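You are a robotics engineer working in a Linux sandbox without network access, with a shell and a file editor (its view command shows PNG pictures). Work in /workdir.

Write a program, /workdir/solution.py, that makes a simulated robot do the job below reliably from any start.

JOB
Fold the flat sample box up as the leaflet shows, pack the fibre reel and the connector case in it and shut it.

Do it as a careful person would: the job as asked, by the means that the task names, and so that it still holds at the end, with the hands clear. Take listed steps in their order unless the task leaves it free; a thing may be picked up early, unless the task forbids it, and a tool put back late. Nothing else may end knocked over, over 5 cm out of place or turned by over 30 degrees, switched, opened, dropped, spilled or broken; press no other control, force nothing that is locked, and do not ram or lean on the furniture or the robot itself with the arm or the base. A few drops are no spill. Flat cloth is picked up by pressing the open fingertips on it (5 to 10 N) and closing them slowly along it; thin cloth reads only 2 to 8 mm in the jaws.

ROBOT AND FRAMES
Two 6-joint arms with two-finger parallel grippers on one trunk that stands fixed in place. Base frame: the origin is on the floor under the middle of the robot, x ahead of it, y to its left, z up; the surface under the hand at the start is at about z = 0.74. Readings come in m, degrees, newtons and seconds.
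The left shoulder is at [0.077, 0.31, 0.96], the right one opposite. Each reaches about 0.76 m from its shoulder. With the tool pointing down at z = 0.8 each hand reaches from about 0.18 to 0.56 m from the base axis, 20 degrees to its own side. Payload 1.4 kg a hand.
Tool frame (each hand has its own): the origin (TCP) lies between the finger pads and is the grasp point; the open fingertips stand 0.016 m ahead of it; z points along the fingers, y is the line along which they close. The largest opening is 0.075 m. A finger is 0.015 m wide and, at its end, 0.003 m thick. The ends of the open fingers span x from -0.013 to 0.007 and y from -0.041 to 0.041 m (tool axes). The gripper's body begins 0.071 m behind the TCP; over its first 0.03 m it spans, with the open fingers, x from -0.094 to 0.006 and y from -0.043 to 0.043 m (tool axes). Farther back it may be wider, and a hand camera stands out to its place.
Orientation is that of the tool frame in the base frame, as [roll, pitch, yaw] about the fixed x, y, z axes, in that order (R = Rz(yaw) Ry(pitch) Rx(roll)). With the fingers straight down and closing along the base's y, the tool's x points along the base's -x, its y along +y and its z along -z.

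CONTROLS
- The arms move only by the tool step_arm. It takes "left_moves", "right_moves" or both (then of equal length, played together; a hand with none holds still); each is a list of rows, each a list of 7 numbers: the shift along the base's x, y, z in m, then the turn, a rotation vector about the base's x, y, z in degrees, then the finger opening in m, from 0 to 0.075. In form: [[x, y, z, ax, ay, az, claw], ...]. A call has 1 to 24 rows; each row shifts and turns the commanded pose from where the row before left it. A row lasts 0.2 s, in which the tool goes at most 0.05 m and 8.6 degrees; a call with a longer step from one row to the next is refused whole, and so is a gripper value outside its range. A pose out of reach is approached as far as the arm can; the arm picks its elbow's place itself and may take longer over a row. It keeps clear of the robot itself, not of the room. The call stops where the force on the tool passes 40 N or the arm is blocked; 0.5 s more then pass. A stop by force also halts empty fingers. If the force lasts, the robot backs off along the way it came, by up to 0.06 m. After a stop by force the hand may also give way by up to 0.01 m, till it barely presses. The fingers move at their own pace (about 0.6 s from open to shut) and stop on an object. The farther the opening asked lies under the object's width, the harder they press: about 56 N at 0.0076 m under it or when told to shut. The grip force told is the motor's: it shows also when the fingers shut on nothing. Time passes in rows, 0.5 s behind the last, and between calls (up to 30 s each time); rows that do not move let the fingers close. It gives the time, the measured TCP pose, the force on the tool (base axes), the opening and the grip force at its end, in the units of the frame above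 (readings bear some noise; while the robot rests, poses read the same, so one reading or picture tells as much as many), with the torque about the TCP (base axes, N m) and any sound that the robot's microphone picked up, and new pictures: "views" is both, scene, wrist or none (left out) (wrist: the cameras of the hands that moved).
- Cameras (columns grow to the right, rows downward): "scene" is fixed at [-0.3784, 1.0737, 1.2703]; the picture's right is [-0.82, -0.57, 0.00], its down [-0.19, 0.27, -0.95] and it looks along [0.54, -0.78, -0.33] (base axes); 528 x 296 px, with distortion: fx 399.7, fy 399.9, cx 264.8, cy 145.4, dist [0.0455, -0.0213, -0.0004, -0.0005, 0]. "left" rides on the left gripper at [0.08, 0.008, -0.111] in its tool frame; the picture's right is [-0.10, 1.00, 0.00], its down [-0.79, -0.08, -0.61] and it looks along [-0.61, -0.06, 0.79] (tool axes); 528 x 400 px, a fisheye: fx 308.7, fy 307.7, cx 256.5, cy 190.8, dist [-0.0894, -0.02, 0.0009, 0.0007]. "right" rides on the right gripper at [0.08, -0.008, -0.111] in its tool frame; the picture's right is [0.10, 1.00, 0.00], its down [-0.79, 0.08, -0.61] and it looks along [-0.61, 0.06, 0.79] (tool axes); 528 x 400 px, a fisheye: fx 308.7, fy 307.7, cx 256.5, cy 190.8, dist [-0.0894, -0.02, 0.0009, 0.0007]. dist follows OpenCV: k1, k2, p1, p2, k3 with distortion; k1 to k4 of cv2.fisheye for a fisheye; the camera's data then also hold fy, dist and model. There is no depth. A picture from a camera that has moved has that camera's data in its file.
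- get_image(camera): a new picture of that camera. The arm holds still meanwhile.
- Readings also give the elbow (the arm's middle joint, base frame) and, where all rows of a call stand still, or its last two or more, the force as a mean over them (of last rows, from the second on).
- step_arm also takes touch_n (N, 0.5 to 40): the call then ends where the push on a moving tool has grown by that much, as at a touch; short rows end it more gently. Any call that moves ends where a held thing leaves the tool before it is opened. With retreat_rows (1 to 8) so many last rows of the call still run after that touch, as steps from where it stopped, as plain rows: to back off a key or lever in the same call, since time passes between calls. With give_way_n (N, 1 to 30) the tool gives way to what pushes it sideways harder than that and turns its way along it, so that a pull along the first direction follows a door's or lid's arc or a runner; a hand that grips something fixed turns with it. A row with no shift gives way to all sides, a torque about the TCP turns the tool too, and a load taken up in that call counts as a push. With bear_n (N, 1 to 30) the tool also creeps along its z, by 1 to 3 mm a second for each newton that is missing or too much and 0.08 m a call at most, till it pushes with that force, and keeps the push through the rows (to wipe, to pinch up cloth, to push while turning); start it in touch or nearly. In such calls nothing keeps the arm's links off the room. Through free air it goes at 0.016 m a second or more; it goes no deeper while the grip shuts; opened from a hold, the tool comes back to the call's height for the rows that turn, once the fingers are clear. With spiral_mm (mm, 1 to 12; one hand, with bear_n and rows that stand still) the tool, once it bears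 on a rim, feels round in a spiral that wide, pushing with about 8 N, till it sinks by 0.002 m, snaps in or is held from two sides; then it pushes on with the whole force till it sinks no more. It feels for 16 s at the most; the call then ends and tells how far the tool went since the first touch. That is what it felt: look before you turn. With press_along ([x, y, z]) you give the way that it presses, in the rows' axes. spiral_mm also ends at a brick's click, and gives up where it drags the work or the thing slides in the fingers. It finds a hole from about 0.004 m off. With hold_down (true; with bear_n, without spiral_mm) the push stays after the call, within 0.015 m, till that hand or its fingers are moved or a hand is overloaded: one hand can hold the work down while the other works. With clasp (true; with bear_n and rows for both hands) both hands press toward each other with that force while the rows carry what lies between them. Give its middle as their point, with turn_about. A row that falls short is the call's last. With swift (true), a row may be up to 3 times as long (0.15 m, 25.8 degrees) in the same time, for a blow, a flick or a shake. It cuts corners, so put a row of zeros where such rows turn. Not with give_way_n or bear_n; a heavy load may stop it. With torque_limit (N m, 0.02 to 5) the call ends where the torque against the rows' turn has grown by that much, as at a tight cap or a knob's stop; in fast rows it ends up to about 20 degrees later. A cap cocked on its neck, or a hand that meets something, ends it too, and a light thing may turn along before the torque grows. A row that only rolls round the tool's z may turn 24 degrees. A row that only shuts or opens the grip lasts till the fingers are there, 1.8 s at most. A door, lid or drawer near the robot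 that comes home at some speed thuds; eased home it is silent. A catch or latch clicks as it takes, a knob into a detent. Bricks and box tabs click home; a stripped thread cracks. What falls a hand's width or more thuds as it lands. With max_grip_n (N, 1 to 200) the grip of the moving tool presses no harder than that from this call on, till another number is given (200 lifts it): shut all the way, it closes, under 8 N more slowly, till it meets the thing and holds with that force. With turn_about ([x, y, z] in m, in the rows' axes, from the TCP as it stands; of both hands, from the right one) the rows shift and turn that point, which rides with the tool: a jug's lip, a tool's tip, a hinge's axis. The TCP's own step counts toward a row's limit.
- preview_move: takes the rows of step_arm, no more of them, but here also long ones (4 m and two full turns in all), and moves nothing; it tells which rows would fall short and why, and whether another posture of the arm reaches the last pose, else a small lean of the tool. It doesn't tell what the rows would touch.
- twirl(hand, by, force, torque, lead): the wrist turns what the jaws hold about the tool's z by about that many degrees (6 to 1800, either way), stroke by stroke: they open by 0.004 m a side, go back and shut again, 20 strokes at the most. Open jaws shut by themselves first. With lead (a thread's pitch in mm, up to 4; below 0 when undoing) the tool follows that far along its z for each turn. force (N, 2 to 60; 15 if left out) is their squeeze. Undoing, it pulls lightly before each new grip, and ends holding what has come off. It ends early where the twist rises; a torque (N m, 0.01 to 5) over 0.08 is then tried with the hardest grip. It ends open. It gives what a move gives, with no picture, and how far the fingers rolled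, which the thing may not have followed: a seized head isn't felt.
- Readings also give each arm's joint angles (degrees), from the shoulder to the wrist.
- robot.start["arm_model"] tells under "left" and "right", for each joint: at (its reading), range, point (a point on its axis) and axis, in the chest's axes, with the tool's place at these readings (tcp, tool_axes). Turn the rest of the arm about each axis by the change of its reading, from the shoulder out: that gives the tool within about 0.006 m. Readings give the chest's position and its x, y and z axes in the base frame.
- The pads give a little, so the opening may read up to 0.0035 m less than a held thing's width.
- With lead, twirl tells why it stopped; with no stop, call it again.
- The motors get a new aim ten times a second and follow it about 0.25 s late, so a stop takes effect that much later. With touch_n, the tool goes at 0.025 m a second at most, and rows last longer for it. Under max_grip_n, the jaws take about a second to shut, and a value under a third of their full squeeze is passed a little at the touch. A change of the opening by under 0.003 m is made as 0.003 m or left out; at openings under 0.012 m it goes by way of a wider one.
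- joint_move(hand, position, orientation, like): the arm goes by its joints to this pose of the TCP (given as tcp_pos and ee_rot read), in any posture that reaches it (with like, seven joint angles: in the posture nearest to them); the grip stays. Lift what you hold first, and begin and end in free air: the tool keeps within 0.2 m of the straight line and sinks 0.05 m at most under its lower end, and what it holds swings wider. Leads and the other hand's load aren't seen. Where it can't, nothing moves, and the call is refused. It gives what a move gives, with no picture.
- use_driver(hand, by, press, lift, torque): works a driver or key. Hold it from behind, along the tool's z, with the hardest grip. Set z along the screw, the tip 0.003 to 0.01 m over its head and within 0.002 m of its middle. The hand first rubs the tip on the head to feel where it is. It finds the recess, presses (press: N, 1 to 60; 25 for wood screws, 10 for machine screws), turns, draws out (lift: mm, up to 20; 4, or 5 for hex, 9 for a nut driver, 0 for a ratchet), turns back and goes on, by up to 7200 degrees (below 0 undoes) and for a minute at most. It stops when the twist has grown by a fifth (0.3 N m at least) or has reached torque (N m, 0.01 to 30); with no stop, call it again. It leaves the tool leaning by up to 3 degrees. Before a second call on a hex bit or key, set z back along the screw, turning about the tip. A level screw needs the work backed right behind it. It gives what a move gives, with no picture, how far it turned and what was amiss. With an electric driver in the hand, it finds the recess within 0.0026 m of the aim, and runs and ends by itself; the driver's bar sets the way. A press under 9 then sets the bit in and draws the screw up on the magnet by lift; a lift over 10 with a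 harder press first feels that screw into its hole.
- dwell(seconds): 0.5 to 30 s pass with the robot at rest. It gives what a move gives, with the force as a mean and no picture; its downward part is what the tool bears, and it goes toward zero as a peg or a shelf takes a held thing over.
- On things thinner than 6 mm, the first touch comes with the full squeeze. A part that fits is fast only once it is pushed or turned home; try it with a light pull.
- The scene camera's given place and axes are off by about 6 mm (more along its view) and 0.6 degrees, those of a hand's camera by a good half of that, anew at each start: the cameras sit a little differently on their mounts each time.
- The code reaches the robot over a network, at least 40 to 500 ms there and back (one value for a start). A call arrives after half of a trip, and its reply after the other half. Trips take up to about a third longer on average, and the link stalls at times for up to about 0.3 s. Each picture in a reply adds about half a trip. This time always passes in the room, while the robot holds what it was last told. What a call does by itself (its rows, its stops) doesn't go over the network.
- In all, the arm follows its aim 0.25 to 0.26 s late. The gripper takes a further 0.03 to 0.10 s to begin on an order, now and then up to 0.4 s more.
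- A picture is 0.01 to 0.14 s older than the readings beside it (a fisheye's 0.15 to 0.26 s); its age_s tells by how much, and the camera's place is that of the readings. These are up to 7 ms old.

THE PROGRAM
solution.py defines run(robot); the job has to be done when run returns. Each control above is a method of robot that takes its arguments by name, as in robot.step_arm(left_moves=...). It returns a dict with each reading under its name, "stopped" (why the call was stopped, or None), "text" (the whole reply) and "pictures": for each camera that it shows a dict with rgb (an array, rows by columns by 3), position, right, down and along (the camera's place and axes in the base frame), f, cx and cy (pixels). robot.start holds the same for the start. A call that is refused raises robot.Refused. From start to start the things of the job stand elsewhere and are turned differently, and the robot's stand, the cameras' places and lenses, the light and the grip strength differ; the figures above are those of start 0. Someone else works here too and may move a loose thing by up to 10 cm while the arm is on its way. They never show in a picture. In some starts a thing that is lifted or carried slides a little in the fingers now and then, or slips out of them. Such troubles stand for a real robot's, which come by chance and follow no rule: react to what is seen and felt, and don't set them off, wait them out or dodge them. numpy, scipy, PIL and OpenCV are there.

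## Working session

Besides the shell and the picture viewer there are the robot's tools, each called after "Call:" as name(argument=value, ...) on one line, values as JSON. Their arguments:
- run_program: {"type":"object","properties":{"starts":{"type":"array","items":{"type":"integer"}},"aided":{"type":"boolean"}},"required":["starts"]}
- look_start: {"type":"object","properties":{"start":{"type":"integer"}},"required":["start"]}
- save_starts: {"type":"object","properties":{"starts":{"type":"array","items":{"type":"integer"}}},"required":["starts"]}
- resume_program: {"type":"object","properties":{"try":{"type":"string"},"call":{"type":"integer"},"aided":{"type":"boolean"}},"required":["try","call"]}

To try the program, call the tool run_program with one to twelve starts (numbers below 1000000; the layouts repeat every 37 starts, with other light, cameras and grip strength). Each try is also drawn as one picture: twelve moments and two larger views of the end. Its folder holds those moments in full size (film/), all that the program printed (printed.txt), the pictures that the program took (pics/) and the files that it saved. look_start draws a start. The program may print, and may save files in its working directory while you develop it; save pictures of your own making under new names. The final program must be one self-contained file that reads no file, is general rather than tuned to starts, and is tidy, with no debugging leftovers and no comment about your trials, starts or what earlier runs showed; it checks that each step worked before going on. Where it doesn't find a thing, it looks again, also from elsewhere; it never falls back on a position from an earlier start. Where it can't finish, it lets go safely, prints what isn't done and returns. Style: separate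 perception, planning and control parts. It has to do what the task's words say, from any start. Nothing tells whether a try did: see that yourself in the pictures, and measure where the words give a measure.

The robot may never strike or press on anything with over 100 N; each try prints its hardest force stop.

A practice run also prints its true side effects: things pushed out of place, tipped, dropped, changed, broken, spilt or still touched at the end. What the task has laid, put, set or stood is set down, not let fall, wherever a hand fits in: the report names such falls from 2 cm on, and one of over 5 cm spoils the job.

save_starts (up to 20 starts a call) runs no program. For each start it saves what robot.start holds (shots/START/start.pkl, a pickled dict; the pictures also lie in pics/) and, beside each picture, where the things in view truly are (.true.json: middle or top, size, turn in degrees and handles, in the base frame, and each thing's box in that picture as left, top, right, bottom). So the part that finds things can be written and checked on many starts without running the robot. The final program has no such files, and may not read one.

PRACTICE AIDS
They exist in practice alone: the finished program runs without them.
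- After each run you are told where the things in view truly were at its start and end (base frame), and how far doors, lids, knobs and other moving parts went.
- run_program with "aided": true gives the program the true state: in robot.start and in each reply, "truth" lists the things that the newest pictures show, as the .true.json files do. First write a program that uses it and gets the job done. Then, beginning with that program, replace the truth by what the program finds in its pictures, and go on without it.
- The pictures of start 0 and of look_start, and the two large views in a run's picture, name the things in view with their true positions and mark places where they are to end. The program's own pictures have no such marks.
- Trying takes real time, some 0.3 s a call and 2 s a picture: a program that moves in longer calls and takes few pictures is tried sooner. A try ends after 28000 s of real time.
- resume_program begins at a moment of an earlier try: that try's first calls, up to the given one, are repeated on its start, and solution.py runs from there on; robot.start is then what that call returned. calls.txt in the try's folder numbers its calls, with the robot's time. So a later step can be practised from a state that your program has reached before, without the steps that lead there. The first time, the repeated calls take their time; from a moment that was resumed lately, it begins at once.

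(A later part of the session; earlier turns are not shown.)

```bash
cd /workdir; cat src/70_act.py
```

```text
# ---------------------------------------------------------------------------
# Control: the moves of the job
# ---------------------------------------------------------------------------

class Worker:
    """Carries out what the planner has chosen."""

    def __init__(self, rig, planner):
        self.rig, self.planner = rig, planner
        self.hold = self.busy = None

    def go(self, hand, goal):
        """Through free air to a goal. The other hand makes way if it has to, and takes up its hold again."""
        rig, hold = self.rig, self.hold
        end = rig.joints(hand, goal.pose)
        width = rig.servos[hand].width if goal.width is None else goal.width
        for attempt in range(3):
            way, lack = self.planner.route(hand, end, width)
            if (attempt or lack > (0.015 if self.hold else 0.006)) and self.retire(other(hand)):
                way, lack = self.planner.route(hand, end, width)
            if lack < 0.025 and rig.play({hand: rig.swing(hand, way, width)}):
                rig.servos[hand].learn()
                if hold:
                    with self.staying(hand):
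                        self.press(hold)
                return
        raise Trouble(f"the {hand} hand has no free way")

    @contextmanager
    def staying(self, hand):
        """Meanwhile this hand does not make way."""
        before, self.busy = self.busy, hand
        try:
            yield
        finally:
            self.busy = before

    def rests(self, hand):
        return norm(self.rig.aim(hand)[:3, 3] - rest_pose(hand)[:3, 3]) < 0.02

    def retire(self, hand):
        """Send a hand to its place of rest; tells whether it went."""
        if hand == self.busy or self.rests(hand):
            return False
        if self.hold and self.hold.hand == hand:
            self.let_go()
        for _ in range(3):
            if not self.rests(hand):
                way, _ = self.planner.route(hand, self.rig.joints(hand, rest_pose(hand)), self.rig.servos[hand].width)
                self.rig.play({hand: self.rig.swing(hand, way, self.rig.servos[hand].width)})
        return True

    def make_way(self, option):
        """Send the other hand off if it stands where an option is to be carried out."""
        reach = self.planner.reach(option.hand, option.keys())
        if reach.balls is not None and reach.leeway_to(self.planner.parked(other(option.hand))) < 0.012:
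            self.retire(other(option.hand))

    def press(self, hold):
        if hold is self.hold:
            return
        self.let_go()
        self.make_way(hold)
        self.go(hold.hand, hold.goal(0.04 if hold.sprung.any() else 0.06, sprung=1))
        self.rig.move(hold.hand, hold.goal(0.008, sprung=1), hold.goal(sprung=1), hold.goal(), hold.pressing())
        self.hold = hold

    def let_go(self):
        if self.hold:
            hold, self.hold = self.hold, None
            hold.spot = np.r_[apply(self.rig.tool(hold.hand), hold.corner)[:2], hold.spot[2]]
            if hold.sprung.any():
                self.rig.move(hold.hand, hold.goal(), hold.goal(0.003, sprung=1), step=0.004)
                self.rig.move(hold.hand, hold.goal(0.04, sprung=1), step=0.012)
            else:
                self.rig.move(hold.hand, hold.goal(), hold.goal(0.065), step=0.012)

    def follow(self, hand, goals, met=0.7, **options):
        """One goal a row, while the holding hand meets a share of the force."""
        tracks = {hand: goals}
        if self.hold:
            tracks[self.hold.hand] = [self.hold.pressing(met * goal.wrench[:3]) for goal in goals]
        return self.rig.play({name: [(self.rig.joints(name, goal.pose), goal.width, goal.wrench) for goal in track]
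                              for name, track in tracks.items()}, **options)

    def drive(self, stroke, rest, start, end, stride, tolerance=2.5):
        """Push a panel that rests at one angle to another, a stride at a time; the push grows while the panel
        lags. Returns the angle that it reached."""
        rig, hand, reached, share = self.rig, stroke.hand, start, 1.0
        for _ in range(int((end - start) / stride) + 4):
            aim = min(reached + stride, end)
            rows = int(np.radians(aim - reached) * stroke.length / 0.005) + 2
            self.follow(hand, [stroke.pushing(angle, share * crease_strain(angle, rest))
                               for angle in np.linspace(reached, aim, rows + 1)[1:]])
            reached, miss = stroke.progress(rig.tool(hand), aim)
            self.note("drive", aim, reached, 1000 * miss, 10 * share)
            if reached > end - tolerance or miss > 0.016:
                break
            lag = norm(stroke.pushing(aim).pose[:3, 3] - stroke.pushing(reached).pose[:3, 3]) * np.sign(aim - reached)
            onward = stroke.crease[:3, ::2] @ stroke.axes(reached)[1]
            missing = 0.7 * lag * stiffness(hand, rig.servos[hand].q, onward)
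            share = np.clip(share + np.clip(missing / stroke.moment * stroke.length, -0.3, 0.35), 0.3, 2.1)
        return reached

    def relax(self, stroke, rest, reached):
        """Go back along a stroke, so that the panel springs back gently."""
        rest = max(rest, springs_back(reached))
        back = rest - 0.008 / np.radians(stroke.length)
        rows = int(np.radians(reached - back) * stroke.length / 0.007) + 3
        self.follow(stroke.hand, [stroke.pushing(angle, 0.7 * crease_strain(angle, rest))
                                  for angle in np.linspace(reached, back, rows + 1)[1:]])

    def rise(self, hand, height=0.06):
        self.rig.move(hand, Goal(frame(height * UP) @ self.rig.aim(hand)), step=0.012)

    def above(self, goal, height):
        return Goal(frame(height * UP) @ goal.pose, goal.width)

    def drag(self, drag):
        self.press(drag)
        self.hold = None
        rows = int(norm(drag.shift) / 0.006) + 2
        self.follow(drag.hand, [drag.sliding(share) for share in np.r_[np.linspace(0, 1, rows), 1, 1]])
        self.hold = drag
        self.let_go()

    def carry(self, carry):
        rig, hand, first, last = self.rig, carry.hand, carry.poses[0], carry.poses[-1]
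        self.let_go()
        self.make_way(carry)
        if self.take_wall(hand, carry.goal(first, 0, carry.opening)):
            rig.move(hand, *[carry.goal(pose, 0.003) for pose in carry.poses], carry.goal(last), degrees=2.5)
            rig.settle(hand, 0.002, 1)
        rig.grip(hand, carry.opening)
        self.rise(hand, 0.055)

    def prise(self, stroke):
        """Lift a flat panel by its edge. Returns the angle that it reached.

        The tips land beside the edge and push toward it while they are slowly relieved. So only the
        wrist yields, and they are still on the table when they meet the edge."""
        rig, hand, grip = self.rig, stroke.hand, stroke.GRIP
        beside = stroke.tip(0) - (0.007, 0)
        self.go(hand, stroke.goal(beside + (-0.003, 0.05)))
        rig.move(hand, stroke.goal(beside + (-0.001, 0.011)))
        rig.settle(hand, 0.003)
        rig.move(hand, stroke.goal(beside), stroke.goal(beside - (0, 0.001), (0, -4)), step=0.003)
        landed = stroke.tip_of(rig.tool(hand))
        self.follow(hand, [stroke.goal(beside - (0, 0.001), (share * grip, -4)) for share in (0.4, 0.7, 1)]
                    + [stroke.goal(beside + (0, 0.0006 * row - 0.001), (grip, 0.6 * row - 4)) for row in range(6)], 0.4)
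        shift = np.array([stroke.tip_of(rig.tool(hand))[0], landed[1] + 0.001]) - stroke.tip(0)
        self.note("land", 1000 * (landed - stroke.tip(0)), 1000 * (stroke.tip_of(rig.tool(hand)) - stroke.tip(0)))
        best, level = 0, shift * (1, 0)
        for angles in np.array_split(np.r_[0.3, 0.8, 1.5, np.linspace(2.5, stroke.TOP, 17)], 3):
            self.follow(hand, [stroke.goal(level + stroke.tip(angle), stroke.force(angle, grip, 0.82 * min(1, angle / 13)))
                               for angle in angles], 0.4)
            x, z = stroke.tip_of(rig.tool(hand)) - shift - stroke.offset()
            self.note("prise", angles[-1], np.degrees(np.arctan2(z, -x)), 1000 * (np.hypot(x, z) - stroke.length))
            if abs(np.hypot(x, z) - stroke.length) > 0.015:
                break
            best = np.degrees(np.arctan2(z, -x))
        rest = springs_back(best)
        self.follow(hand, [stroke.goal(level + stroke.tip(angle), stroke.force(angle, grip * share, 0.6 * share))
                           for angle, share in zip(np.linspace(angles[-1], rest, 11)[1:], np.linspace(0.9, 0.3, 10))], 0.4)
        rig.move(hand, stroke.goal(level + stroke.tip(rest) + (-0.006, 0.001)),
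                 stroke.goal(level + stroke.tip(rest) + (-0.018, 0.025)))
        return best

    def take_wall(self, hand, goal):
        """Grip a standing wall; tells whether there is one between the fingers."""
        self.go(hand, self.above(goal, 0.05))
        self.rig.move(hand, goal)
        self.rig.settle(hand)
        return self.rig.grasp(hand, 20) > 0.001

    def lift(self, stroke):
        """Get the fingers under the lid's edge and bend the lid so far that it stays well off the table."""
        rig, hand = self.rig, stroke.hand
        self.go(hand, stroke.goal(stroke.low(-0.025) + (0, 0.05)))
        rig.move(hand, stroke.goal(stroke.low(-0.016) + (0, 0.011)), stroke.goal(stroke.low(0.007) + (0, 0.009)))
        rig.settle(hand, 0.003)
        rig.move(hand, stroke.goal(stroke.low() + (0, 0.001)), stroke.anchored(), step=0.004)
        self.relax(stroke, 0, self.drive(stroke, 0, stroke.start(), stroke.TOP, 20))
        clear = np.maximum(stroke.tip_of(rig.aim(hand)) - (0.022, 0), (-1, stroke.low()[1] + 0.008))
        rig.move(hand, stroke.goal(clear), stroke.goal(clear + (-0.008, 0.035)))

    def pinch(self, stroke, hold):
        """Take a panel by its edge and turn it up. While the jaws shut, the hand rises ahead of them."""
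        rig, hand = self.rig, stroke.hand
        self.make_way(stroke)
        self.go(hand, self.above(stroke.fork(0.04), 0.04))
        rig.move(hand, stroke.fork(0.04), stroke.fork())
        rig.settle(hand)
        self.note("under")
        rig.move(hand, stroke.forked(stroke.start, 0.002, 0.004), step=0.004, max_grip_n=25)
        self.note("propped")
        goals = [stroke.forked(angle) for angle in np.linspace(stroke.start, stroke.aligned, 9)]
        widths = [goal.width if goal.width > 0.013 else 0.0 for goal in goals]
        self.follow(hand, [Goal(goal.pose, width) for goal, width in zip(goals + 3 * goals[-1:], widths[:1] + widths + [0, 0])])
        thickness = rig.width(hand)
        self.note("pinch", 10000 * thickness)
        if thickness > 0.001:
            self.let_go()
            rig.move(hand, stroke.turned(0), step=0.005, degrees=2)
            if hold:
                with self.staying(hand):
                    self.press(hold)
            rig.move(hand, *[stroke.turned(share) for share in np.linspace(0, 1, 6)], degrees=4)
            self.note("pinch", 10000 * rig.width(hand))
            rig.move(hand, *[stroke.turned(share) for share in np.linspace(1, 0.3, 5)], degrees=5)
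        rig.grip(hand, 0.03)
        rig.move(hand, Goal(rig.aim(hand) @ frame((0, 0, -0.04))), step=0.012)

    def note(self, *what):
        pass

    def sweep(self, stroke, start, end):
        """Lay a panel that stands ajar over to the angle `end`, and let it spring back."""
        rig, hand = self.rig, stroke.hand
        low = -CARD / 2 + stroke.ahead((0, -1)) + 0.003
        under = np.maximum(stroke.tip(start - 3), (-1, low))
        self.go(hand, stroke.goal((under[0] - 0.016, stroke.length + 0.025)))
        rig.move(hand, stroke.goal(under - (0.013, 0)))
        rig.settle(hand)
        rig.move(hand, stroke.goal(under), step=0.004)
        self.relax(stroke, start, self.drive(stroke, start, start - 3, end, 21))
        self.rise(hand, 0.045)

    def tuck(self, stroke, start, end):
        """Lead an ear from its angle round to the angle `end`, and let it spring back."""
        rig, hand = self.rig, stroke.hand
        self.go(hand, self.above(stroke.ready(start), 0.055))
        rig.move(hand, stroke.ready(start), stroke.pushing(start - 14, 0))
        rig.settle(hand)
        self.relax(stroke, start, self.drive(stroke, start, start - 14, end, 45, 4))
        self.rise(hand, 0.055)

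    def roll(self, stroke, start):
        """Raise the front wall, roll the inner wall over the ears and squeeze it home."""
        rig, hand = self.rig, stroke.hand
        ready = stroke.pushing(start, 0)
        ready.pose = frame(-0.014 * stroke.crease[:3, 0]) @ ready.pose
        self.go(hand, self.above(ready, 0.05))
        rig.move(hand, ready)
        rig.settle(hand)
        rig.move(hand, stroke.pushing(start, 0), step=0.005)
        reached = self.drive(stroke, start, start, 95, 32, 8)
        reached = self.drive(stroke, start, reached, 185, 24, 5)
        for angles in np.array_split(np.arange(reached, 271, 4), 3):
            self.follow(hand, [stroke.pushing(angle) for angle in angles], max_grip_n=30)
            self.note("roll", angles[-1], 1000 * rig.width(hand))
        thickness = rig.grasp(hand, 40)
        self.note("roll", 1000 * thickness)
        rig.grip(hand, 0.022)
        self.rise(hand, 0.055)

    def close(self, stroke, wall):
        """Push the lid, which leans back on the back wall, through the stroke's span of angles."""
        rig, hand = self.rig, stroke.hand
        start, end = stroke.span
        ready = stroke.pushing(start, 0, wall)
        ready.pose = frame(-0.016 * stroke.crease[:3, 0]) @ ready.pose
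        self.go(hand, self.above(ready, 0.045))
        rig.move(hand, ready)
        rig.settle(hand)
        rig.move(hand, stroke.pushing(start, 0, wall), step=0.005)
        angles = np.r_[np.arange(start, end, 2.5), end]
        for first in range(0, len(angles), 12):
            self.follow(hand, [stroke.pushing(angle, min(1, (angle - start + 2) / 12),
                                              min(wall + 0.85 * (angle - start), 90))
                               for angle in angles[first:first + 12]])
            self.note("close", angles[first:first + 12][-1])
```

```bash
cd /workdir; cat src/62_ways.py
```

```text
CREASE_MOMENT = 1.25    # N m for each metre of crease

# kind of panel: reach from crease to edge, length of crease, places along it, places of the holding hand
FOLDS = {
    "side": (0.043, 0.146, (-0.04, 0, 0.03), (0.06, 0.085), (-0.045, 0, 0.045)),
    "wing": (0.035, 0.132, (-0.012, 0.015, 0.04), (0.055, 0.08), (-0.025, 0.005, 0.04)),
    "flap": (0.035, 0.157, (-0.045, 0, 0.045), (0.055, 0.07), (-0.045, 0, 0.045)),
    "front": (0.0915, 0.174, (-0.015, 0.015), (0.06, 0.085), (-0.045, 0, 0.045)),
    "lid": (0.178, 0.164, (-0.035, 0, 0.035), (0.018,), (-0.035, 0, 0.035)),
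    "back": (0.221, 0.173, (-0.04, 0, 0.04), (0.03, 0.06), (-0.045, 0, 0.045)),
}


def kind(name):
    return name[0] if isinstance(name, tuple) else name


class Hold:
    """Shut fingers that press a spot of the card onto the table. Until then the spot stands off by `sprung`."""

    FINE = 0.0001

    def __init__(self, hand, spot, rotation, press, cost=0.0):
        self.hand, self.spot, self.rotation, self.press, self.cost = hand, spot, rotation, press, cost
        self.corner = lowest_corner(rotation)
        self.sprung = np.zeros(3)

    def goal(self, height=0.0, force=(0, 0, 0), sprung=0.0):
        point = self.spot + height * UP + sprung * self.sprung
        return Goal(placed(point, self.rotation, self.corner), 0.0, force, self.corner)

    def pressing(self, against=(0, 0, 0)):
        """Press, and meet the level part of a force that the other hand puts on the card."""
        along = self.rotation[:, 2] * 0.3 * self.press * max(0, 1 - norm(against) / 3)
        return self.goal(0, (along - against) * (1, 1, 0) - self.press * UP)

    def keys(self):
        return [self.pressing()]

    @classmethod
    def options(cls, hand, spots, press):
        s = 1 if hand == "left" else -1
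        for spot, direction, angle, camera in product(spots, (75, 105, 135), (12, 27, 40), (-90, 90, 180)):
            yield cls(hand, spot, tilted(s * direction, angle, s * (direction + camera)), press, 0.0001 * angle)


class Drag(Hold):
    """Fingers that press on the card and slide it over the table."""

    def __init__(self, hand, spot, rotation, shift, cost=0.0):
        super().__init__(hand, spot, rotation, 8.0, cost)
        self.shift = shift

    def sliding(self, share):
        force = self.press * (0.55 * self.shift / norm(self.shift) - UP)
        pose = placed(self.spot + share * self.shift, self.rotation, self.corner)
        return Goal(pose, 0.0, force, self.corner)

    def keys(self):
        return [self.sliding(0), self.sliding(1)]

    @classmethod
    def options(cls, hand, spots, shift):
        s = 1 if hand == "left" else -1
        for (rank, spot), angle, camera in product(enumerate(spots), (3, 15), (90, 135, 180, 225)):
            rotation = tilted(np.degrees(np.arctan2(0.3 * s - spot[1], 0.06 - spot[0])), angle, s * camera)
            yield cls(hand, spot, rotation, shift, 0.0002 * angle + 0.003 * rank)


class Carry:
    """Fingers that take a standing wall by its faces and lead the box to another pose."""

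    FINE = 0.0002

    def __init__(self, hand, grasp, opening, poses, cost=0.0):
        self.hand, self.grasp, self.opening, self.poses, self.cost = hand, grasp, opening, poses, cost

    def goal(self, pose, height=0.0, width=0.0):
        return Goal(frame(height * UP) @ pose @ self.grasp, width)

    def keys(self):
        return ([self.goal(self.poses[0], 0, self.opening)]
                + [self.goal(pose, 0, 0.03) for pose in self.poses[::max(1, len(self.poses) // 3)][1:] + self.poses[-1:]])

    @classmethod
    def options(cls, hand, box, wall, poses):
        opening = min(OPEN, 0.024 + 2 * WALL * abs(np.cos(np.radians(box.angle(wall)))))
        for along, camera, lean in product((0, -0.04, 0.04), (90, -90), (0, -18, 18)):
            grasp = box.crease(wall, along) @ placed((0.003 * (wall == "front"), 0, 0.02), ry(2) @ stance(camera, lean))
            yield cls(hand, inv(box.pose) @ grasp, opening, poses, 0.0002 * abs(lean) + 0.02 * abs(along))


class Stroke:
    """The way of the fingertips round a crease, in the crease's frame; angles are the panel's."""

    FINE = 0.0005
    MIDDLE = np.array([0.001, 0, TIP])

    def __init__(self, hand, crease, length, moment, camera, tilt, lean, cost=0.0):
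        self.hand, self.crease, self.length, self.moment, self.cost = hand, crease, length, moment, cost
        self.camera, self.tilt, self.lean = camera, tilt, lean

    def rotation(self, angle):
        return ry(-self.tilt) @ stance(self.camera, self.lean)

    def ahead(self, direction, angle=0):
        """How far the shut fingertips reach from their middle in a direction."""
        along = self.rotation(angle)[::2].T @ direction
        return abs(along[:2]) @ (0.006, 0.003)

    def goal(self, tip, force=(0, 0), angle=0):
        pose = self.crease @ placed((tip[0], 0, tip[1]), self.rotation(angle), self.MIDDLE)
        return Goal(pose, 0.0, self.crease[:3, :3] @ (force[0], 0, force[1]))

    def tip_of(self, tool):
        return apply(inv(self.crease) @ tool, self.MIDDLE)[::2]

    @staticmethod
    def axes(angle):
        """Directions out along the panel and round the crease."""
        cosine, sine = np.cos(np.radians(angle)), np.sin(np.radians(angle))
        return np.array([-cosine, sine]), np.array([sine, cosine])

    def behind(self, angle, radius):
        """Where the fingertips are when they push on the panel's outer face."""
        out, onward = self.axes(angle)
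        return radius * out - (CARD / 2 + self.ahead(onward, angle)) * onward

    def progress(self, tool, near):
        """The angle, near a guess, that the stroke has come to, and how far the tool is off its way there."""
        angles = near + np.arange(-40, 25, 0.5)
        misses = [norm(self.tip_of(self.pushing(angle).pose) - self.tip_of(tool)) for angle in angles]
        return angles[np.argmin(misses)], min(misses)

    def force(self, angle, inward, share=1.0):
        out, onward = self.axes(angle)
        return share * self.moment / self.length * onward - inward * out


class Prise(Stroke):
    """Upright fingertips bear on the cut edge of a long flat panel and lift it by friction."""

    TOP, GRIP = 26, 6.5

    def offset(self):
        return np.array([-self.ahead((1, 0)), self.ahead((0, -1))])

    def tip(self, angle):
        out, onward = self.axes(angle)
        return self.length * out - CARD / 2 * onward + self.offset()

    def keys(self):
        return [self.goal(self.tip(0) - (0.012, 0)), self.goal(self.tip(14), self.force(14, self.GRIP, 1.2)),
                self.goal(self.tip(self.TOP), self.force(self.TOP, self.GRIP, 0.82))]

    @classmethod
    def options(cls, hand, crease, length, moment):
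        for camera in (90, -90):
            yield cls(hand, crease, length, moment, camera, -1, 0)


class Lift(Stroke):
    """Slanting fingers stand on the table under a panel's edge and lift the edge that lies on them."""

    INSIDE, LYING, TOP = 0.014, 0.012, 60

    def low(self, inside=INSIDE):
        """The tips on the table, so far inside the edge of the flat panel."""
        return np.array([inside - self.length - self.ahead((1, 0)), self.ahead((0, -1)) - CARD / 2])

    def anchored(self):
        goal = self.goal(self.low() - (0, 0.001))
        return Goal(goal.pose, 0.0, 3 * goal.pose[:3, 2])

    def start(self):
        """About the angle of the panel when its edge lies on the fingers and its crease on the table."""
        return np.degrees(self.LYING / self.length)

    def tip(self, angle):
        return self.low() + self.length * (self.axes(angle)[0] - self.axes(self.start())[0])

    def pushing(self, angle, share=1.0):
        inward = np.interp(angle + self.tilt, (45, 90), (1.1, 0.5)) * self.moment / self.length
        return self.goal(self.tip(angle), self.force(angle, max(inward * min(share, 1.5), 0.3), share))

    def keys(self):
        return [self.goal(self.low(-0.022) + (0, 0.03)), self.anchored(),
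                self.pushing(self.start() + 5), self.pushing(self.TOP)]

    @classmethod
    def options(cls, hand, crease, length, moment):
        for camera, tilt, lean in product((90, -90), (45, 35), (0, 15, -15)):
            yield cls(hand, crease, length, moment, camera, tilt, lean, 0.0002 * (45 - tilt + abs(lean)))


class Pinch(Stroke):
    """Slanting open fingers go round an edge that stands off the table, shut on it and turn its panel up.

    `rocking` is the motion by which the box has been tipped to get the edge off the table.
    The turn goes round the panel's crease, or round the next one, which lies `root` beyond it."""

    DEPTH = 0.017

    def __init__(self, *arguments, start, turn, root, rocking):
        super().__init__(*arguments)
        self.start, self.turn, self.root, self.rocking = start, turn, root, rocking
        self.aligned = 90 - self.tilt

    def forked(self, angle, below=0.0, above=0.0, short=0.0):
        """The lower finger at the edge and the upper fingertip on the panel, or with these gaps, or short of it."""
        (up, across), (out, onward) = self.axes(self.aligned), self.axes(angle)
        slant = np.radians(max(self.aligned - angle, 0))
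        width = min(self.DEPTH * np.tan(slant) + CARD / np.cos(slant) + below + above, OPEN)
        tip = self.length * out - CARD / 2 * onward - self.DEPTH * up + (width / 2 - below) * across - (short, 0)
        return Goal(self.rocking @ self.goal(tip).pose, width)

    def fork(self, short=0.0):
        return self.forked(self.start, 0.008, 0.028, short)

    def turned(self, share):
        pivot = self.crease @ frame((self.root, 0, 0))
        pose = inv(self.rocking) @ self.forked(self.aligned).pose
        return Goal(frame(0.002 * UP) @ pivot @ frame((0, 0, 0), ry(share * self.turn)) @ inv(pivot) @ pose, 0.0)

    def keys(self):
        return [self.fork(0.04), self.fork(), self.forked(self.aligned), self.turned(0), self.turned(1)]

    @classmethod
    def options(cls, hand, crease, length, **details):
        for camera, tilt, lean, end in product((90, -90), (45, 35), (0, 17, -17), (105, 85)):
            yield cls(hand, crease, length, 0, camera, tilt, lean, 0.0001 * (45 - tilt + abs(lean) + (105 - end) / 2),
                      turn=end + tilt - 90, **details)


class Sweep(Stroke):
    """The fingers reach under a lifted panel and lay it over, flat onto its parent."""

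    depth = 0.009

    def tip(self, angle):
        flush = 99 - self.tilt
        if angle >= flush:
            return self.behind(angle, self.length - self.depth)
        out, onward = self.axes(angle)
        up, forward = self.axes(flush)
        return self.length * out - CARD / 2 * onward - self.depth * up - self.ahead(forward) * forward

    def pushing(self, angle, share=1.0):
        return self.goal(self.tip(angle), self.force(angle - 6, 0, 1.08 * share * self.length / (self.length - self.depth)))

    def keys(self):
        return [self.pushing(45, 0), self.pushing(105), self.pushing(165)]

    @classmethod
    def options(cls, hand, crease, length, moment):
        for camera, tilt, lean in product((90, -90), (22, 33, 10), (0, 18, -18)):
            yield cls(hand, crease, length, moment, camera, tilt, lean, 0.0001 * (abs(22 - tilt) + abs(lean)))


class Tuck(Stroke):
    """The fingertips lead an ear round its upright crease. They push it low, to spare the side."""

    def rotation(self, angle):
        down = -np.sign(self.crease[2, 1])
        upright = np.array([[1, 0, 0], [0, 0, down], [0, -down, 0]])
        tilt = np.interp(angle, (50, 135), (16, -11))
        return rx(down * tilt) @ rz(down * self.lean) @ ry(self.camera) @ upright

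    def pushing(self, angle, share=1.0):
        return self.goal(self.behind(angle, self.length), self.force(angle, 0, share), angle)

    def ready(self, angle):
        return self.goal(self.behind(angle, self.length) - 0.024 * self.axes(angle)[1], angle=angle)

    def keys(self):
        return [self.ready(-30), self.pushing(90), self.pushing(160)]

    @classmethod
    def options(cls, hand, crease, length, moment):
        for camera, lean in product((0, -25, 25), (-3, -14, -25)):
            yield cls(hand, crease, length, moment, camera, 0, lean, 0.0001 * (abs(camera) + abs(lean + 12)))


class Roll(Stroke):
    """The inner finger of the open hand raises the front wall and rolls the inner wall over,
    while the outer finger backs the front wall. The angle is that of the inner wall."""

    RIM, RADIUS, DEPTH = 0.0068, 0.029, 0.012

    def rotation(self, angle):
        return ry(-np.interp(angle, (200, 255), (self.tilt, 0))) @ stance(self.camera, self.lean)

    def pushing(self, angle, share=1.0):
        wall = min(angle, 90)
        out, onward = self.axes(angle)
        rim = WALL * self.axes(wall)[0] + self.RIM * self.axes((wall + angle) / 2)[0]
        rotation = self.rotation(angle)
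        across, up = ry(-np.interp(angle, (200, 255), (self.tilt, 0)))[::2, ::2].T
        if angle < 99 - self.tilt:
            tip = rim + (self.RADIUS + self.DEPTH) * out - self.DEPTH * self.axes(99 - self.tilt)[0]
        else:
            tip = rim + self.RADIUS * out
        pad = tip - CARD / 2 * onward - 0.003 * across * (across @ onward > 0)
        backing = pad[0] + CARD / 2 + np.interp(angle, (180, 215), (0.009, 0))
        width = 0.048 if angle < 180 else np.clip(backing / across[0], 0.0095, 0.048)
        middle = pad - across * width / 2
        lever = np.interp(angle, (80, 110), (self.length, self.RADIUS + self.RIM))
        push = self.moment / lever * onward - np.interp(angle, (30, 70, 120), (3, 1.5, 0)) * out
        if angle > 150:
            push = np.array([max(push[0], 0) + 1, push[1]])
        pose = self.crease @ placed((middle[0], 0, middle[1]), rotation, self.MIDDLE)
        return Goal(pose, width, share * self.crease[:3, :3] @ (push[0], 0, push[1]))

    def keys(self):
        return [self.pushing(angle) for angle in (20, 90, 170, 270)]

    @classmethod
    def options(cls, hand, crease, length, moment):
        for camera, lean in product((90, -90), (0, 15, -15)):
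            yield cls(hand, crease, length, moment, camera, 14, lean, 0.0002 * abs(lean))


class Close(Stroke):
    """The fingertips raise the back wall by the lid and lay the lid over. The angle is the lid's."""

    LID = FLAP_Y - LID_Y

    def rotation(self, angle):
        return ry(-np.interp(angle, (100, 175), (self.tilt, 5))) @ stance(self.camera, self.lean)

    def pushing(self, angle, share=1.0, wall=None):
        wall = min(0.85 * angle, 90) if wall is None else wall
        out, onward = self.axes(angle)
        root, flush = WALL * self.axes(wall)[0], 99 - self.tilt
        depth = np.interp(angle, (20, 60, 120), (0.014, 0.018, 0.03))
        if angle >= flush:
            tip = root + self.behind(angle, self.LID - depth)
        else:
            up, forward = self.axes(flush)
            tip = root + self.LID * out - depth * up - (self.ahead(forward) + CARD / 2) * forward
        return self.goal(tip, share * self.force(angle, np.interp(angle, (30, 70), (1.5, 0.4))), angle)

    def keys(self):
        return [self.pushing(angle) for angle in np.linspace(*self.span, 4)]

    @classmethod
    def options(cls, hand, crease, length, moment, span):
        for camera, tilt, lean in product((90, -90), (25, 12), (0, 18, -18)):
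            option = cls(hand, crease, length, moment, camera, tilt, lean, 0.0001 * (25 - tilt + abs(lean)))
            option.span = span
            yield option


class Transfer:
    """Fingers that take an item by its sides and set it down elsewhere."""

    FINE = 0.0002

    def __init__(self, hand, item, grasp, target, cost=0.0):
        self.hand, self.item, self.grasp, self.target, self.cost = hand, item, grasp, target, cost
        self.loose = item.size[1] + 0.012

    def goal(self, pose, width, height=0.0):
        return Goal(frame(height * UP) @ pose @ self.grasp, width)

    def keys(self):
        return [self.goal(self.item.pose, OPEN), self.goal(self.target, self.loose),
                self.goal(self.target, self.loose, 0.04)]

    @staticmethod
    def grasps(item):
        for camera, lean in product(range(0, 360, 30 if item.name == "reel" else 180), (0, 15, -15, 30, -28, 45)):
            yield placed((0, 0, 0.012), stance(camera, lean), (0, 0, 0.008)), 0.0001 * abs(lean)
```

```bash
cd /workdir; cat src/20_box.py src/80_job.py dev/dj.py dev/exp_e2e.py dev/h.py
```

```text
# ---------------------------------------------------------------------------
# Model of the box. Box frame: origin on the table under the middle of the floor panel,
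# y toward the lid, z up. A sign s (+1 or -1) names the side toward +x or -x.
# ---------------------------------------------------------------------------

CARD = 0.003
HALF_X, HALF_Y, WALL = 0.0865, 0.0765, 0.043
EAR_Y, LID_Y, FLAP_Y, WING_X, TUCK = 0.0731, 0.1196, 0.2626, 0.0822, 0.035


def _panels():
    """name: (parent, point on the crease, axis that folds it up, outline in the flat blank)."""
    def both(half):
        return half + [(-x, y) for x, y in half[::-1]]

    table = {
        "floor": (None, (0, 0), (1, 0, 0), both([(86.5, -76.5), (86.5, 76.5)])),
        "front": ("floor", (0, -76.5), (-1, 0, 0), both([(87.5, -119.5), (87.5, -76.5)])),
        "rim": ("front", (0, -119.5), (-1, 0, 0), both([(84, -126.3), (84, -119.5)])),
        "inner": ("rim", (0, -126.3), (-1, 0, 0), both(
            [(29, -168), (31, -170.8), (63, -170.8), (65, -168), (81.3, -168), (83.5, -126.3)])),
        "back": ("floor", (0, 76.5), (1, 0, 0), both([(86.5, 76.5), (86.5, 119.6)])),
        "lid": ("back", (0, 119.6), (1, 0, 0), both([(82.2, 119.6), (82.2, 262.6)])),
        "flap": ("lid", (0, 262.6), (1, 0, 0), both([(78.5, 262.6), (65, 297.5)])),
    }
    for s in (1, -1):
        def put(name, parent, point, axis, outline):
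            table[name, s] = (parent, (s * point[0], point[1]), axis,
                              [(s * x, y) for x, y in outline][::s])
        put("side", "floor", (86.5, 0), (0, -s, 0),
            [(86.5, -73.1), (129.5, -73.1), (129.5, 73.1), (86.5, 73.1)])
        put("front ear", ("side", s), (108, -73.1), (-1, 0, 0),
            [(89.5, -129), (117, -129), (127.5, -107), (127.5, -73.1), (89.5, -73.1)])
        put("back ear", ("side", s), (108, 73.1), (1, 0, 0),
            [(89.5, 73.1), (127.5, 73.1), (127.5, 103), (117, 124), (89.5, 124)])
        put("wing", "lid", (82.2, 190), (0, -s, 0),
            [(82.2, 124), (92, 129), (102, 138), (110.5, 149.5), (117.2, 163), (117.2, 243.5),
             (82.2, 256)])
    return {name: (parent, np.r_[np.array(point) / 1000, CARD / 2], axis, np.array(outline) / 1000)
            for name, (parent, point, axis, outline) in table.items()}


PANELS = _panels()


def panel_poses(folds):
    """Motion of each panel from the flat blank, for crease angles given in degrees."""
    poses = {None: np.eye(4)}
    for name, (parent, point, axis, _) in PANELS.items():
        angle = folds.get(name, 0)
        poses[name] = poses[parent] @ hinge(point, axis, np.radians(angle)) if angle else poses[parent]
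    return poses


BENT, RESTING = (13, 21, 44, 79, 103, 128, 145, 168, 173), (0, 7, 20, 39, 52, 67, 82, 94, 101)


def springs_back(angle):
    """The angle at which a crease comes to rest after it has been bent to an angle."""
    return np.interp(angle, BENT, RESTING)


def crease_strain(angle, rest):
    """The share of its full moment with which a crease resists at an angle."""
    return np.clip((angle - rest) / (np.interp(rest, RESTING, BENT) - max(rest, 0)), 0, 1)


def _borders(outline):
    """Half planes (a, b, c) with a x + b y + c <= 0 inside the outline's convex hull."""
    return ConvexHull(outline).equations


BORDERS = {name: _borders(panel[3]) for name, panel in PANELS.items()}


class Box:
    """The box as it is believed to be: its pose and the angles of its creases."""

    def __init__(self, pose, folds=()):
        self.pose, self.folds = pose, dict(folds)
        self.motions = panel_poses(self.folds)
        self.raised = [name for name, panel in PANELS.items()
                       if (np.c_[panel[3], np.ones(len(panel[3]))] @ (pose @ self.motions[name])[2, [0, 1, 3]]).max()
                       > TABLE_Z + 0.006]

    def at(self, pose):
        return Box(pose, self.folds)

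    def folded(self, folds):
        return Box(self.pose, {**self.folds, **folds})

    def sagged(self):
        """The box with its creases as they yield to the floor's weight when that hangs from the lid."""
        return self.folded({"lid": 0.8 * self.angle("lid") - 3, "back": self.angle("back") - 2.5})

    def rocked(self):
        """The box as it lies when its lid is pressed onto the table."""
        hinge_shift = apply(self.motions["back"], (0, LID_Y, 0))[1] - LID_Y
        return self.at(self.pose @ frame((0, hinge_shift, 0)) @ inv(self.motions["lid"]))

    def on(self, name, x, y):
        """Where a point of the flat blank's upper face is, that lies on a panel."""
        return apply(self.pose @ self.motions[name], (x, y, CARD))

    def angle(self, name):
        return self.folds.get(name, 0)

    def point(self, x, y, z=CARD):
        return apply(self.pose, (x, y, z))

    def crease(self, name, along=0):
        """Frame on a crease: x across the parent panel, y along the crease, z out of the parent."""
        parent, point, axis, _ = PANELS[name]
        local = frame(point + along * abs(np.array(axis)), np.array([np.cross(axis, UP), axis, UP]).T)
        return self.pose @ self.motions[parent] @ local

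    def corners(self):
        return np.concatenate([apply(self.pose @ self.motions[name], np.c_[outline, 0 * outline[:, 0]])
                               for name, (_, _, _, outline) in PANELS.items()])

    def middle(self):
        """About the centre of mass."""
        return self.point(0, 0.055, 0)

    def gap(self, balls, ignored=()):
        """Least distance from balls to the panels that stand off the table."""
        least = 1.0
        for name in self.raised:
            if name not in ignored:
                points = apply(inv(self.pose @ self.motions[name]), balls[:, :3])
                beside = (points[:, :2] @ BORDERS[name][:, :2].T + BORDERS[name][:, 2]).max(1)
                off = np.hypot(np.maximum(beside, 0), points[:, 2] - CARD / 2)
                least = min(least, (off - CARD / 2 - balls[:, 3]).min())
        return least


# ---------------------------------------------------------------------------
# The job
# ---------------------------------------------------------------------------

class Job:
    def __init__(self, rig, room, box):
        self.rig = rig
        self.planner = Planner(rig, room, box)
        self.tactics = Tactics(self.planner)
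        self.worker = Worker(rig, self.planner)

    @property
    def box(self):
        return self.planner.box

    def expect(self, folds):
        self.planner.box = self.box.folded(folds)

    def position(self, steps, focus):
        """Move the box until it lies well for some steps."""
        for _ in range(3):
            worth, move = self.tactics.place_for(self.box, steps, focus)
            self.worker.note("position", 1000 * worth, move)
            if move is None:
                return
            if isinstance(move, Carry):
                self.worker.carry(move)
                self.planner.box = self.box.at(move.poses[-1])
            else:
                self.worker.drag(move)
                self.planner.box = self.box.at(frame(move.shift) @ self.box.pose)
            self.observe()
            if self.tactics.worth(self.box, steps, worth - 0.004) > worth - 0.004:
                return

    def planned(self, method, name):
        plan = method(self.box, name, self.worker.hold)
        self.worker.note("plan", name, 1000 * plan.worth, plan.stroke, plan.hold, plan.rock)
        if plan.worth < -0.03:
            raise Trouble(f"the hands cannot get at the {kind(name)}")
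        return plan

    def ready(self, method, name):
        """Plan a stroke and put the holding hand in place."""
        plan = self.planned(method, name)
        self.worker.press(plan.hold)
        return plan.stroke

    def lid_ajar(self, least):
        """Bend the lid's crease a little, so that the blank rocks and its edges can be got under."""
        for _ in range(5):
            if self.box.angle("lid") >= least:
                return
            if self.box.angle("lid") < 3.5:
                self.position([(self.tactics.prise, "lid"), (self.tactics.lift, "lid")], (0, 0.2))
                self.expect({"lid": springs_back(self.worker.prise(self.ready(self.tactics.prise, "lid")))})
            else:
                self.position([(self.tactics.lift, "lid")], (0, 0.2))
                self.worker.lift(self.ready(self.tactics.lift, "lid"))
                self.expect({"lid": 28})
            self.observe("lid")
        raise Trouble("the lid cannot be lifted")

    def ajar(self, name, least, focus):
        """Bend a flat panel so far that it stays off the table."""
        for _ in range(4):
            if self.box.angle(name) >= least:
                return
            self.lid_ajar(15)
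            self.position([(self.tactics.pinch, name)], focus)
            plan = self.planned(self.tactics.pinch, name)
            self.worker.let_go()
            if plan.rock:
                level = self.box
                self.worker.press(plan.rock)
                self.planner.box = level.sagged()
                self.observe("lid", rocked=True)
                plan.stroke.rocking = self.box.rocked().pose @ inv(level.pose)
            self.worker.pinch(plan.stroke, plan.hold)
            self.expect({name: 48})
            self.observe(name)
        if self.box.angle(name) < least:
            raise Trouble(f"the {kind(name)} cannot be lifted")

    def fold_over(self, name, focus, low, high, end):
        """Crease a panel until it comes to rest between two angles."""
        self.position([(self.tactics.sweep, name)], focus)
        for _ in range(3):
            self.worker.sweep(self.ready(self.tactics.sweep, name), self.box.angle(name), end)
            self.expect({name: (low + high) / 2})
            self.observe(name)
            if self.box.angle(name) >= low:
                break
            end = min(174, end + ((low + high) / 2 - self.box.angle(name)) / 0.85)

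    def square(self, name, least):
        """Set a side upright again that has been pushed outward."""
        if self.box.angle(name) < least:
            self.position([(self.tactics.square, name)], (name[1] * 0.06, 0))
            self.worker.carry(self.planned(self.tactics.square, name).stroke)
            self.expect({name: 80})
            self.observe(name)

    def tuck_ear(self, name, low, high, end):
        for _ in range(3):
            if self.box.angle(name) >= low:
                return
            self.position([(self.tactics.tuck, name)], (name[1] * 0.06, -0.07 if name[0] == "front ear" else 0.07))
            self.square(("side", name[1]), 72)
            self.worker.tuck(self.ready(self.tactics.tuck, name), self.box.angle(name), end)
            self.expect({name: (low + high) / 2})
            self.observe(name)
            end = min(174, end + 8)

    def roll_front(self):
        self.position([(self.tactics.roll, "front")], (0, -0.06))
        self.worker.roll(self.ready(self.tactics.roll, "front"), self.box.angle("front") + 0.5 * self.box.angle("rim"))
        self.expect({"front": 90, "rim": 90, "inner": 90})
        self.observe("front")

    def raise_back(self):
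        self.position([(self.tactics.raise_lid, "back")], (0, 0.12))
        stroke = self.ready(self.tactics.raise_lid, "back")
        stroke.span = (self.box.angle("back") + self.box.angle("lid"), stroke.span[1])
        self.worker.close(stroke, self.box.angle("back"))

    def transfer(self, name, targets):
        item = self.planner.items[name]
        ranking = []
        for hand in HANDS:
            grasps = [Transfer(hand, item, grasp, item.pose, cost) for grasp, cost in Transfer.grasps(item)]
            grasps = [entry[1] for entry in self.planner.ranked(hand, grasps, None, [name])[:8] if entry[0] > -0.02]
            options = [Transfer(hand, item, each.grasp, target, each.cost + cost)
                       for each in grasps for target, cost in targets]
            ranking += self.planner.ranked(hand, options, None, [name])[:1]
        worth, move, _ = max(ranking, key=lambda entry: entry[0])
        self.worker.note("transfer", name, 1000 * worth, move.hand, move.target[:3, 3])
        rig, hand = self.rig, move.hand
        self.worker.let_go()
        self.worker.make_way(move)
        self.worker.go(hand, move.goal(item.pose, OPEN, 0.05))
        rig.move(hand, move.goal(item.pose, OPEN))
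        rig.settle(hand)
        rig.grasp(hand, 15)
        height = 0.012 if move.target[2, 3] < TABLE_Z + 0.001 else 0.062
        rig.move(hand, move.goal(item.pose, 0, height), move.goal(move.target, 0, height),
                 move.goal(move.target, 0, 0.006), step=0.012, degrees=4)
        rig.settle(hand)
        rig.move(hand, move.goal(move.target, 0, -0.001), step=0.003)
        rig.grip(hand, move.loose)
        self.worker.rise(hand, 0.06)
        item.pose = move.target
"""dev job: truth-based observation, logging, checkpoints"""
from h import *
import h as H, sol
TN={'front':'front wall','rim':'wall top','inner':'inner wall','back':'back wall','lid':'lid','flap':'lid flap'}
for s,w in((-1,'left'),(1,'right')):
    TN['side',s]=w+' side';TN['front ear',s]=w+' front ear';TN['back ear',s]=w+' back ear';TN['wing',s]=w+' lid wing'
def tfolds(): return {k:H.SPY.truth['flat sample box '+v]['now'] for k,v in TN.items() if 'flat sample box '+v in H.SPY.truth}
def tpose():
    T=H.SPY.truth;b=T['flat sample box'];F=H.SPY.fresh;num=0j
    for n,ax in(('front wall',-1),('back wall',1),('left side',1j),('right side',-1j)):
        t=F.get('flat sample box '+n)
        if t:
            d=np.array(t['pivot'])-b['centre'];num+=complex(d[0],d[1])/(ax*1j)+.12*complex(*t['axis'][:2])/ax
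    t=F.get('flat sample box lid')
    if t and b['tilt']>1: return on_table(*t['pivot'][:2],np.angle(num))@frame((0,-LID_Y,0))
    return on_table(*b['centre'][:2],np.angle(num))
def titem(n):
    t=H.SPY.truth[{'reel':'fibre reel','case':'connector case'}[n]];return frame((*t['centre'][:2],t['foot_top_z'][0]),rz(t['yaw']))
def fmt(x):
    if isinstance(x,(float,np.floating)): return f'{x:.0f}'
    if isinstance(x,np.ndarray) and abs(x).max()>1.5: return str(x.round(1))
    if isinstance(x,Stroke): return f'{type(x).__name__}:{x.hand[0]}({x.camera},{x.tilt},{x.lean})@{x.crease[:2,3].round(2)}'
    if isinstance(x,Hold): return f'{type(x).__name__}:{x.hand[0]}@{x.spot[:2].round(2)}z{x.rotation[:2,2].round(1)}'
    if isinstance(x,Carry): return f'Carry:{x.hand[0]}->{x.poses[-1][:2,3].round(2)},{np.degrees(heading(x.poses[-1])):.0f}'
    return str(x)
WATCH=[]
SNAP={}
def note(self,*w):
    if w[0] in SNAP: snap(*SNAP[w[0]]);state(w[0])
    f=tfolds();e='='+'+'.join(f'{f[n]:.0f}' for n in WATCH) if w[0] in('prise','sweep','tuck','roll','close','lift','pinch','drive','under','propped') else ''
    print(*(map(fmt,w[1:]) if e else ['\n'+w[0],*map(fmt,w[1:])]),end=e+' | ',sep=',' if e else ' ',flush=True)
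Worker.note=note;Worker.busy=None
def watch(*n): WATCH[:]=n
def state(l=''):
    f=tfolds();B=tpose();print(f'\n[{H.SPY.n}] {l}',*[f"{SHORT[TN[k]]}={v:.0f}" for k,v in f.items() if abs(v)>.6],B[:2,3].round(3),f'{np.degrees(heading(B)):.1f}','tilt',H.SPY.truth['flat sample box']['tilt'],end=' ',flush=True)
class TrueJob(Job):
    pics=True
    def observe(s,name=None,rocked=False):
        if s.pics: snap()
        s.planner.box=Box(s.off@tpose(),tfolds());state('obs')
        for n,i in s.planner.items.items(): i.pose=s.off@titem(n)
def calib(rig):
    P={k:Picture(v) for k,v in rig.robot.start['pictures'].items()};cal=rig.calibration
    tr=lambda h,T:rig.play({h:rig.swing(h,[rig.joints(h,T)],OPEN)})
    for h in HANDS: cal.mounts[h]=find_camera_mount([P[h]],inv(read_pose(rig.reading,h))@P[h].told)
    b,sc=search_blank(list(P.values()));cal.new_place(b);tr('right',rest_pose('right'))
    for h,s in(('left',1),('right',-1)):
        for (x,y,z),c,l,r in [((.36,.10,.93),150,-10,0),((.36,.06,.85),110,0,0),((.33,-.04,.83),170,10,20),((.40,.0,.85),80,-10,-15),((.30,.1,.82),120,20,-20)]:
            T=frame((x,y*s+.03,z),stance(c*s,l,r*s))
            if joint_room(rig.model(h).joints(T))<4: continue
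            tr(h,T);rig.settle(h);p=rig.look(h);f=fit_blank(p,search_blank([p],cal.place())[0])
            if f is None: print(h,'nofit');continue
            cal.add(h,rig.servos[h].q,*f);w=cal.solve()
        tr(h,rest_pose(h))
def steps(robot,make,todo,upto=None):
    spy,job,label=begin(robot)
    try:
        if job is None: job=make(spy);ck(job,'start');label='start'
        names=['start']+[n for n,_ in todo]
        for n,f in todo[names.index(label):]:
            f(job);print();ck(job,n)
            if n==upto: break
    except BaseException: traceback.print_exc(limit=-3,file=sys.stdout)
    finally: finish()
import sys; sys.path.insert(0,'/workdir/dev')
from dj import *
UPTO='roll'
def make(spy):
    rig=Rig(spy);spy.rig=rig;calib(rig);snap()
    job=TrueJob(rig,Room(.19,.5,on_table(.619,.13,np.radians(-8))),Box(rig.calibration.place()));job.off=rig.calibration.place()@inv(tpose())
    job.planner.items={n:Item(n,job.off@titem(n)) for n in('reel','case')};return job
def park(j):
    j.transfer('case',[(on_table(.45,-.43,a),0) for a in(0,1.57,3.14,-1.57)]);j.transfer('reel',[(on_table(.33,-.43,a),0) for a in np.arange(0,6,.5)]);j.observe()
def W(n,f): return lambda j:(watch(*n),f(j))
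todo=[('park',park),('lid',W(['lid','flap'],lambda j:j.lid_ajar(22)))]
for s,l in((-1,'A'),(1,'B')):
    todo+=[('ajar'+l,W([('side',s),'lid'],lambda j,s=s:j.ajar(('side',s),12,(s*.06,0)))),('side'+l,W([('side',s)],lambda j,s=s:j.fold_over(('side',s),(s*.06,0),85,93,158)))]
for e in('front ear','back ear'):
  for s in(1,-1): todo+=[(f'{e[0]}ear{s}',W([(e,s),('side',s)],lambda j,s=s,e=e:j.tuck_ear((e,s),70,92,161)))]
todo+=[('square',lambda j:[j.square(('side',s),84) for s in(1,-1)]),('ajarF',W(['front','rim','inner'],lambda j:j.ajar('front',15,(0,-.06)))),('roll',W(['front','rim','inner'],lambda j:j.roll_front()))]
for n,f in((('wing',1),(.06,.2)),(('wing',-1),(-.06,.2)),('flap',(0,.24))):
    todo+=[(f'ajar{SHORT[TN[n]]}',W([n,'lid'],lambda j,n=n,f=f:j.ajar(n,30,f))),(f'fold{SHORT[TN[n]]}',W([n,'lid'],lambda j,n=n,f=f:j.fold_over(n,f,92,104,172)))]
def run(robot): steps(robot,make,todo,UPTO)
import sys,os,glob,pickle,time,traceback
import numpy as np
import sol
from sol import *
np.set_printoptions(suppress=True,linewidth=200,precision=4)
SHORT={'left side':'sL','right side':'sR','left front ear':'feL','right front ear':'feR','left back ear':'beL','right back ear':'beR','front wall':'fr','wall top':'rim','inner wall':'in','back wall':'bk','lid':'lid','lid flap':'flap','left lid wing':'wL','right lid wing':'wR'}
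class Spy:
    def __init__(s,robot): s.r=robot;s.start=robot.start;s.Refused=robot.Refused;s.n=0;s.log=[];s.last=robot.start;s.truth={};s.note(robot.start)
    def note(s,r):
        s.fresh={t['name']:t for t in r.get('truth',[])};s.truth.update(s.fresh)
    nbad=0
    def bad(s,r):
        print('  !!',s.n,r.get('stopped'),[l[:5]+l[58:220] for l in r['text'].split('\n') if 'out of reach' in l]);s.nbad+=1
        if s.nbad>s.maxbad: raise SystemExit('too many')
    maxbad=6
    def __getattr__(s,name):
        def call(**kw):
            r=getattr(s.r,name)(**kw);s.n+=1;s.note(r)
            if 'left_tcp_pos' in r and name!='preview_move': s.last=r
            rig=getattr(s,'__dict__').get('rig')
            s.log.append((s.n,name,kw,{k:v for k,v in r.items() if k!='pictures' or True},{h:(v.aim.copy(),v.q.copy(),rig.model(h).errors.copy(),v.play.copy()) for h,v in rig.servos.items()} if rig else None))
            if r.get('stopped') or ('out of reach' in r.get('text','') and name!='preview_move'): s.bad(r)
            for k in r:
                if 'sound' in k or 'heard' in k: print('  ~~',s.n,k,r[k])
            if 'click' in r.get('text',''): print('  ~~click',s.n)
            return r
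        return call
SPY=None
def st(label=''):
    T=SPY.fresh;o=[f"{SHORT[n[16:]]}={t['now']:.0f}" for n,t in sorted(T.items()) if n[16:] in SHORT and abs(t['now'])>.6]
    b=T.get('flat sample box')
    print(f'[{SPY.n}] {label}:',' '.join(o),'|',(b['centre'],b['yaw'],b['tilt']) if b else '',flush=True)
def truebox():
    import common;return common.boxpose(SPY.fresh if 'flat sample box' in SPY.fresh else SPY.truth)
def ck(obj,label):
    rig=obj if isinstance(obj,Rig) else obj.rig
    r=rig.robot;rig.robot=None
    pickle.dump((SPY.n,SPY.last['time_s'],SPY.last['left_tcp_pos'],SPY.last['right_tcp_pos'],obj,SPY.truth),open(f'ck_{label}.pkl','wb'));rig.robot=r
    print(f'CK {label} call {SPY.n}',flush=True)
def begin(robot):
    global SPY
    SPY=Spy(robot)
    if robot.start['time_s']==0: return SPY,None,None
    for f in sorted(glob.glob('/workdir/runs/*/ck_*.pkl'),reverse=True):
        try: n,t,l,r,obj,T=pickle.load(open(f,'rb'))
        except Exception: continue
        if 'left_tcp_pos' in robot.start and abs(t-robot.start['time_s'])<3 and np.allclose(l,robot.start['left_tcp_pos'],atol=3e-3) and np.allclose(r,robot.start['right_tcp_pos'],atol=3e-3):
            SPY.n=n;SPY.truth={**T,**SPY.truth};rig=obj if isinstance(obj,Rig) else obj.rig;rig.robot=SPY;SPY.rig=rig
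            print('resumed',f[14:]);return SPY,obj,os.path.basename(f)[3:-4]
    raise SystemExit("no checkpoint %s"%[robot.start.get(k) for k in("time_s","left_tcp_pos","right_tcp_pos")])
def finish(): pickle.dump(SPY.log,open('log.pkl','wb'))
def snap(*cams):
    for c in cams or('scene',): SPY.get_image(camera=c)
```

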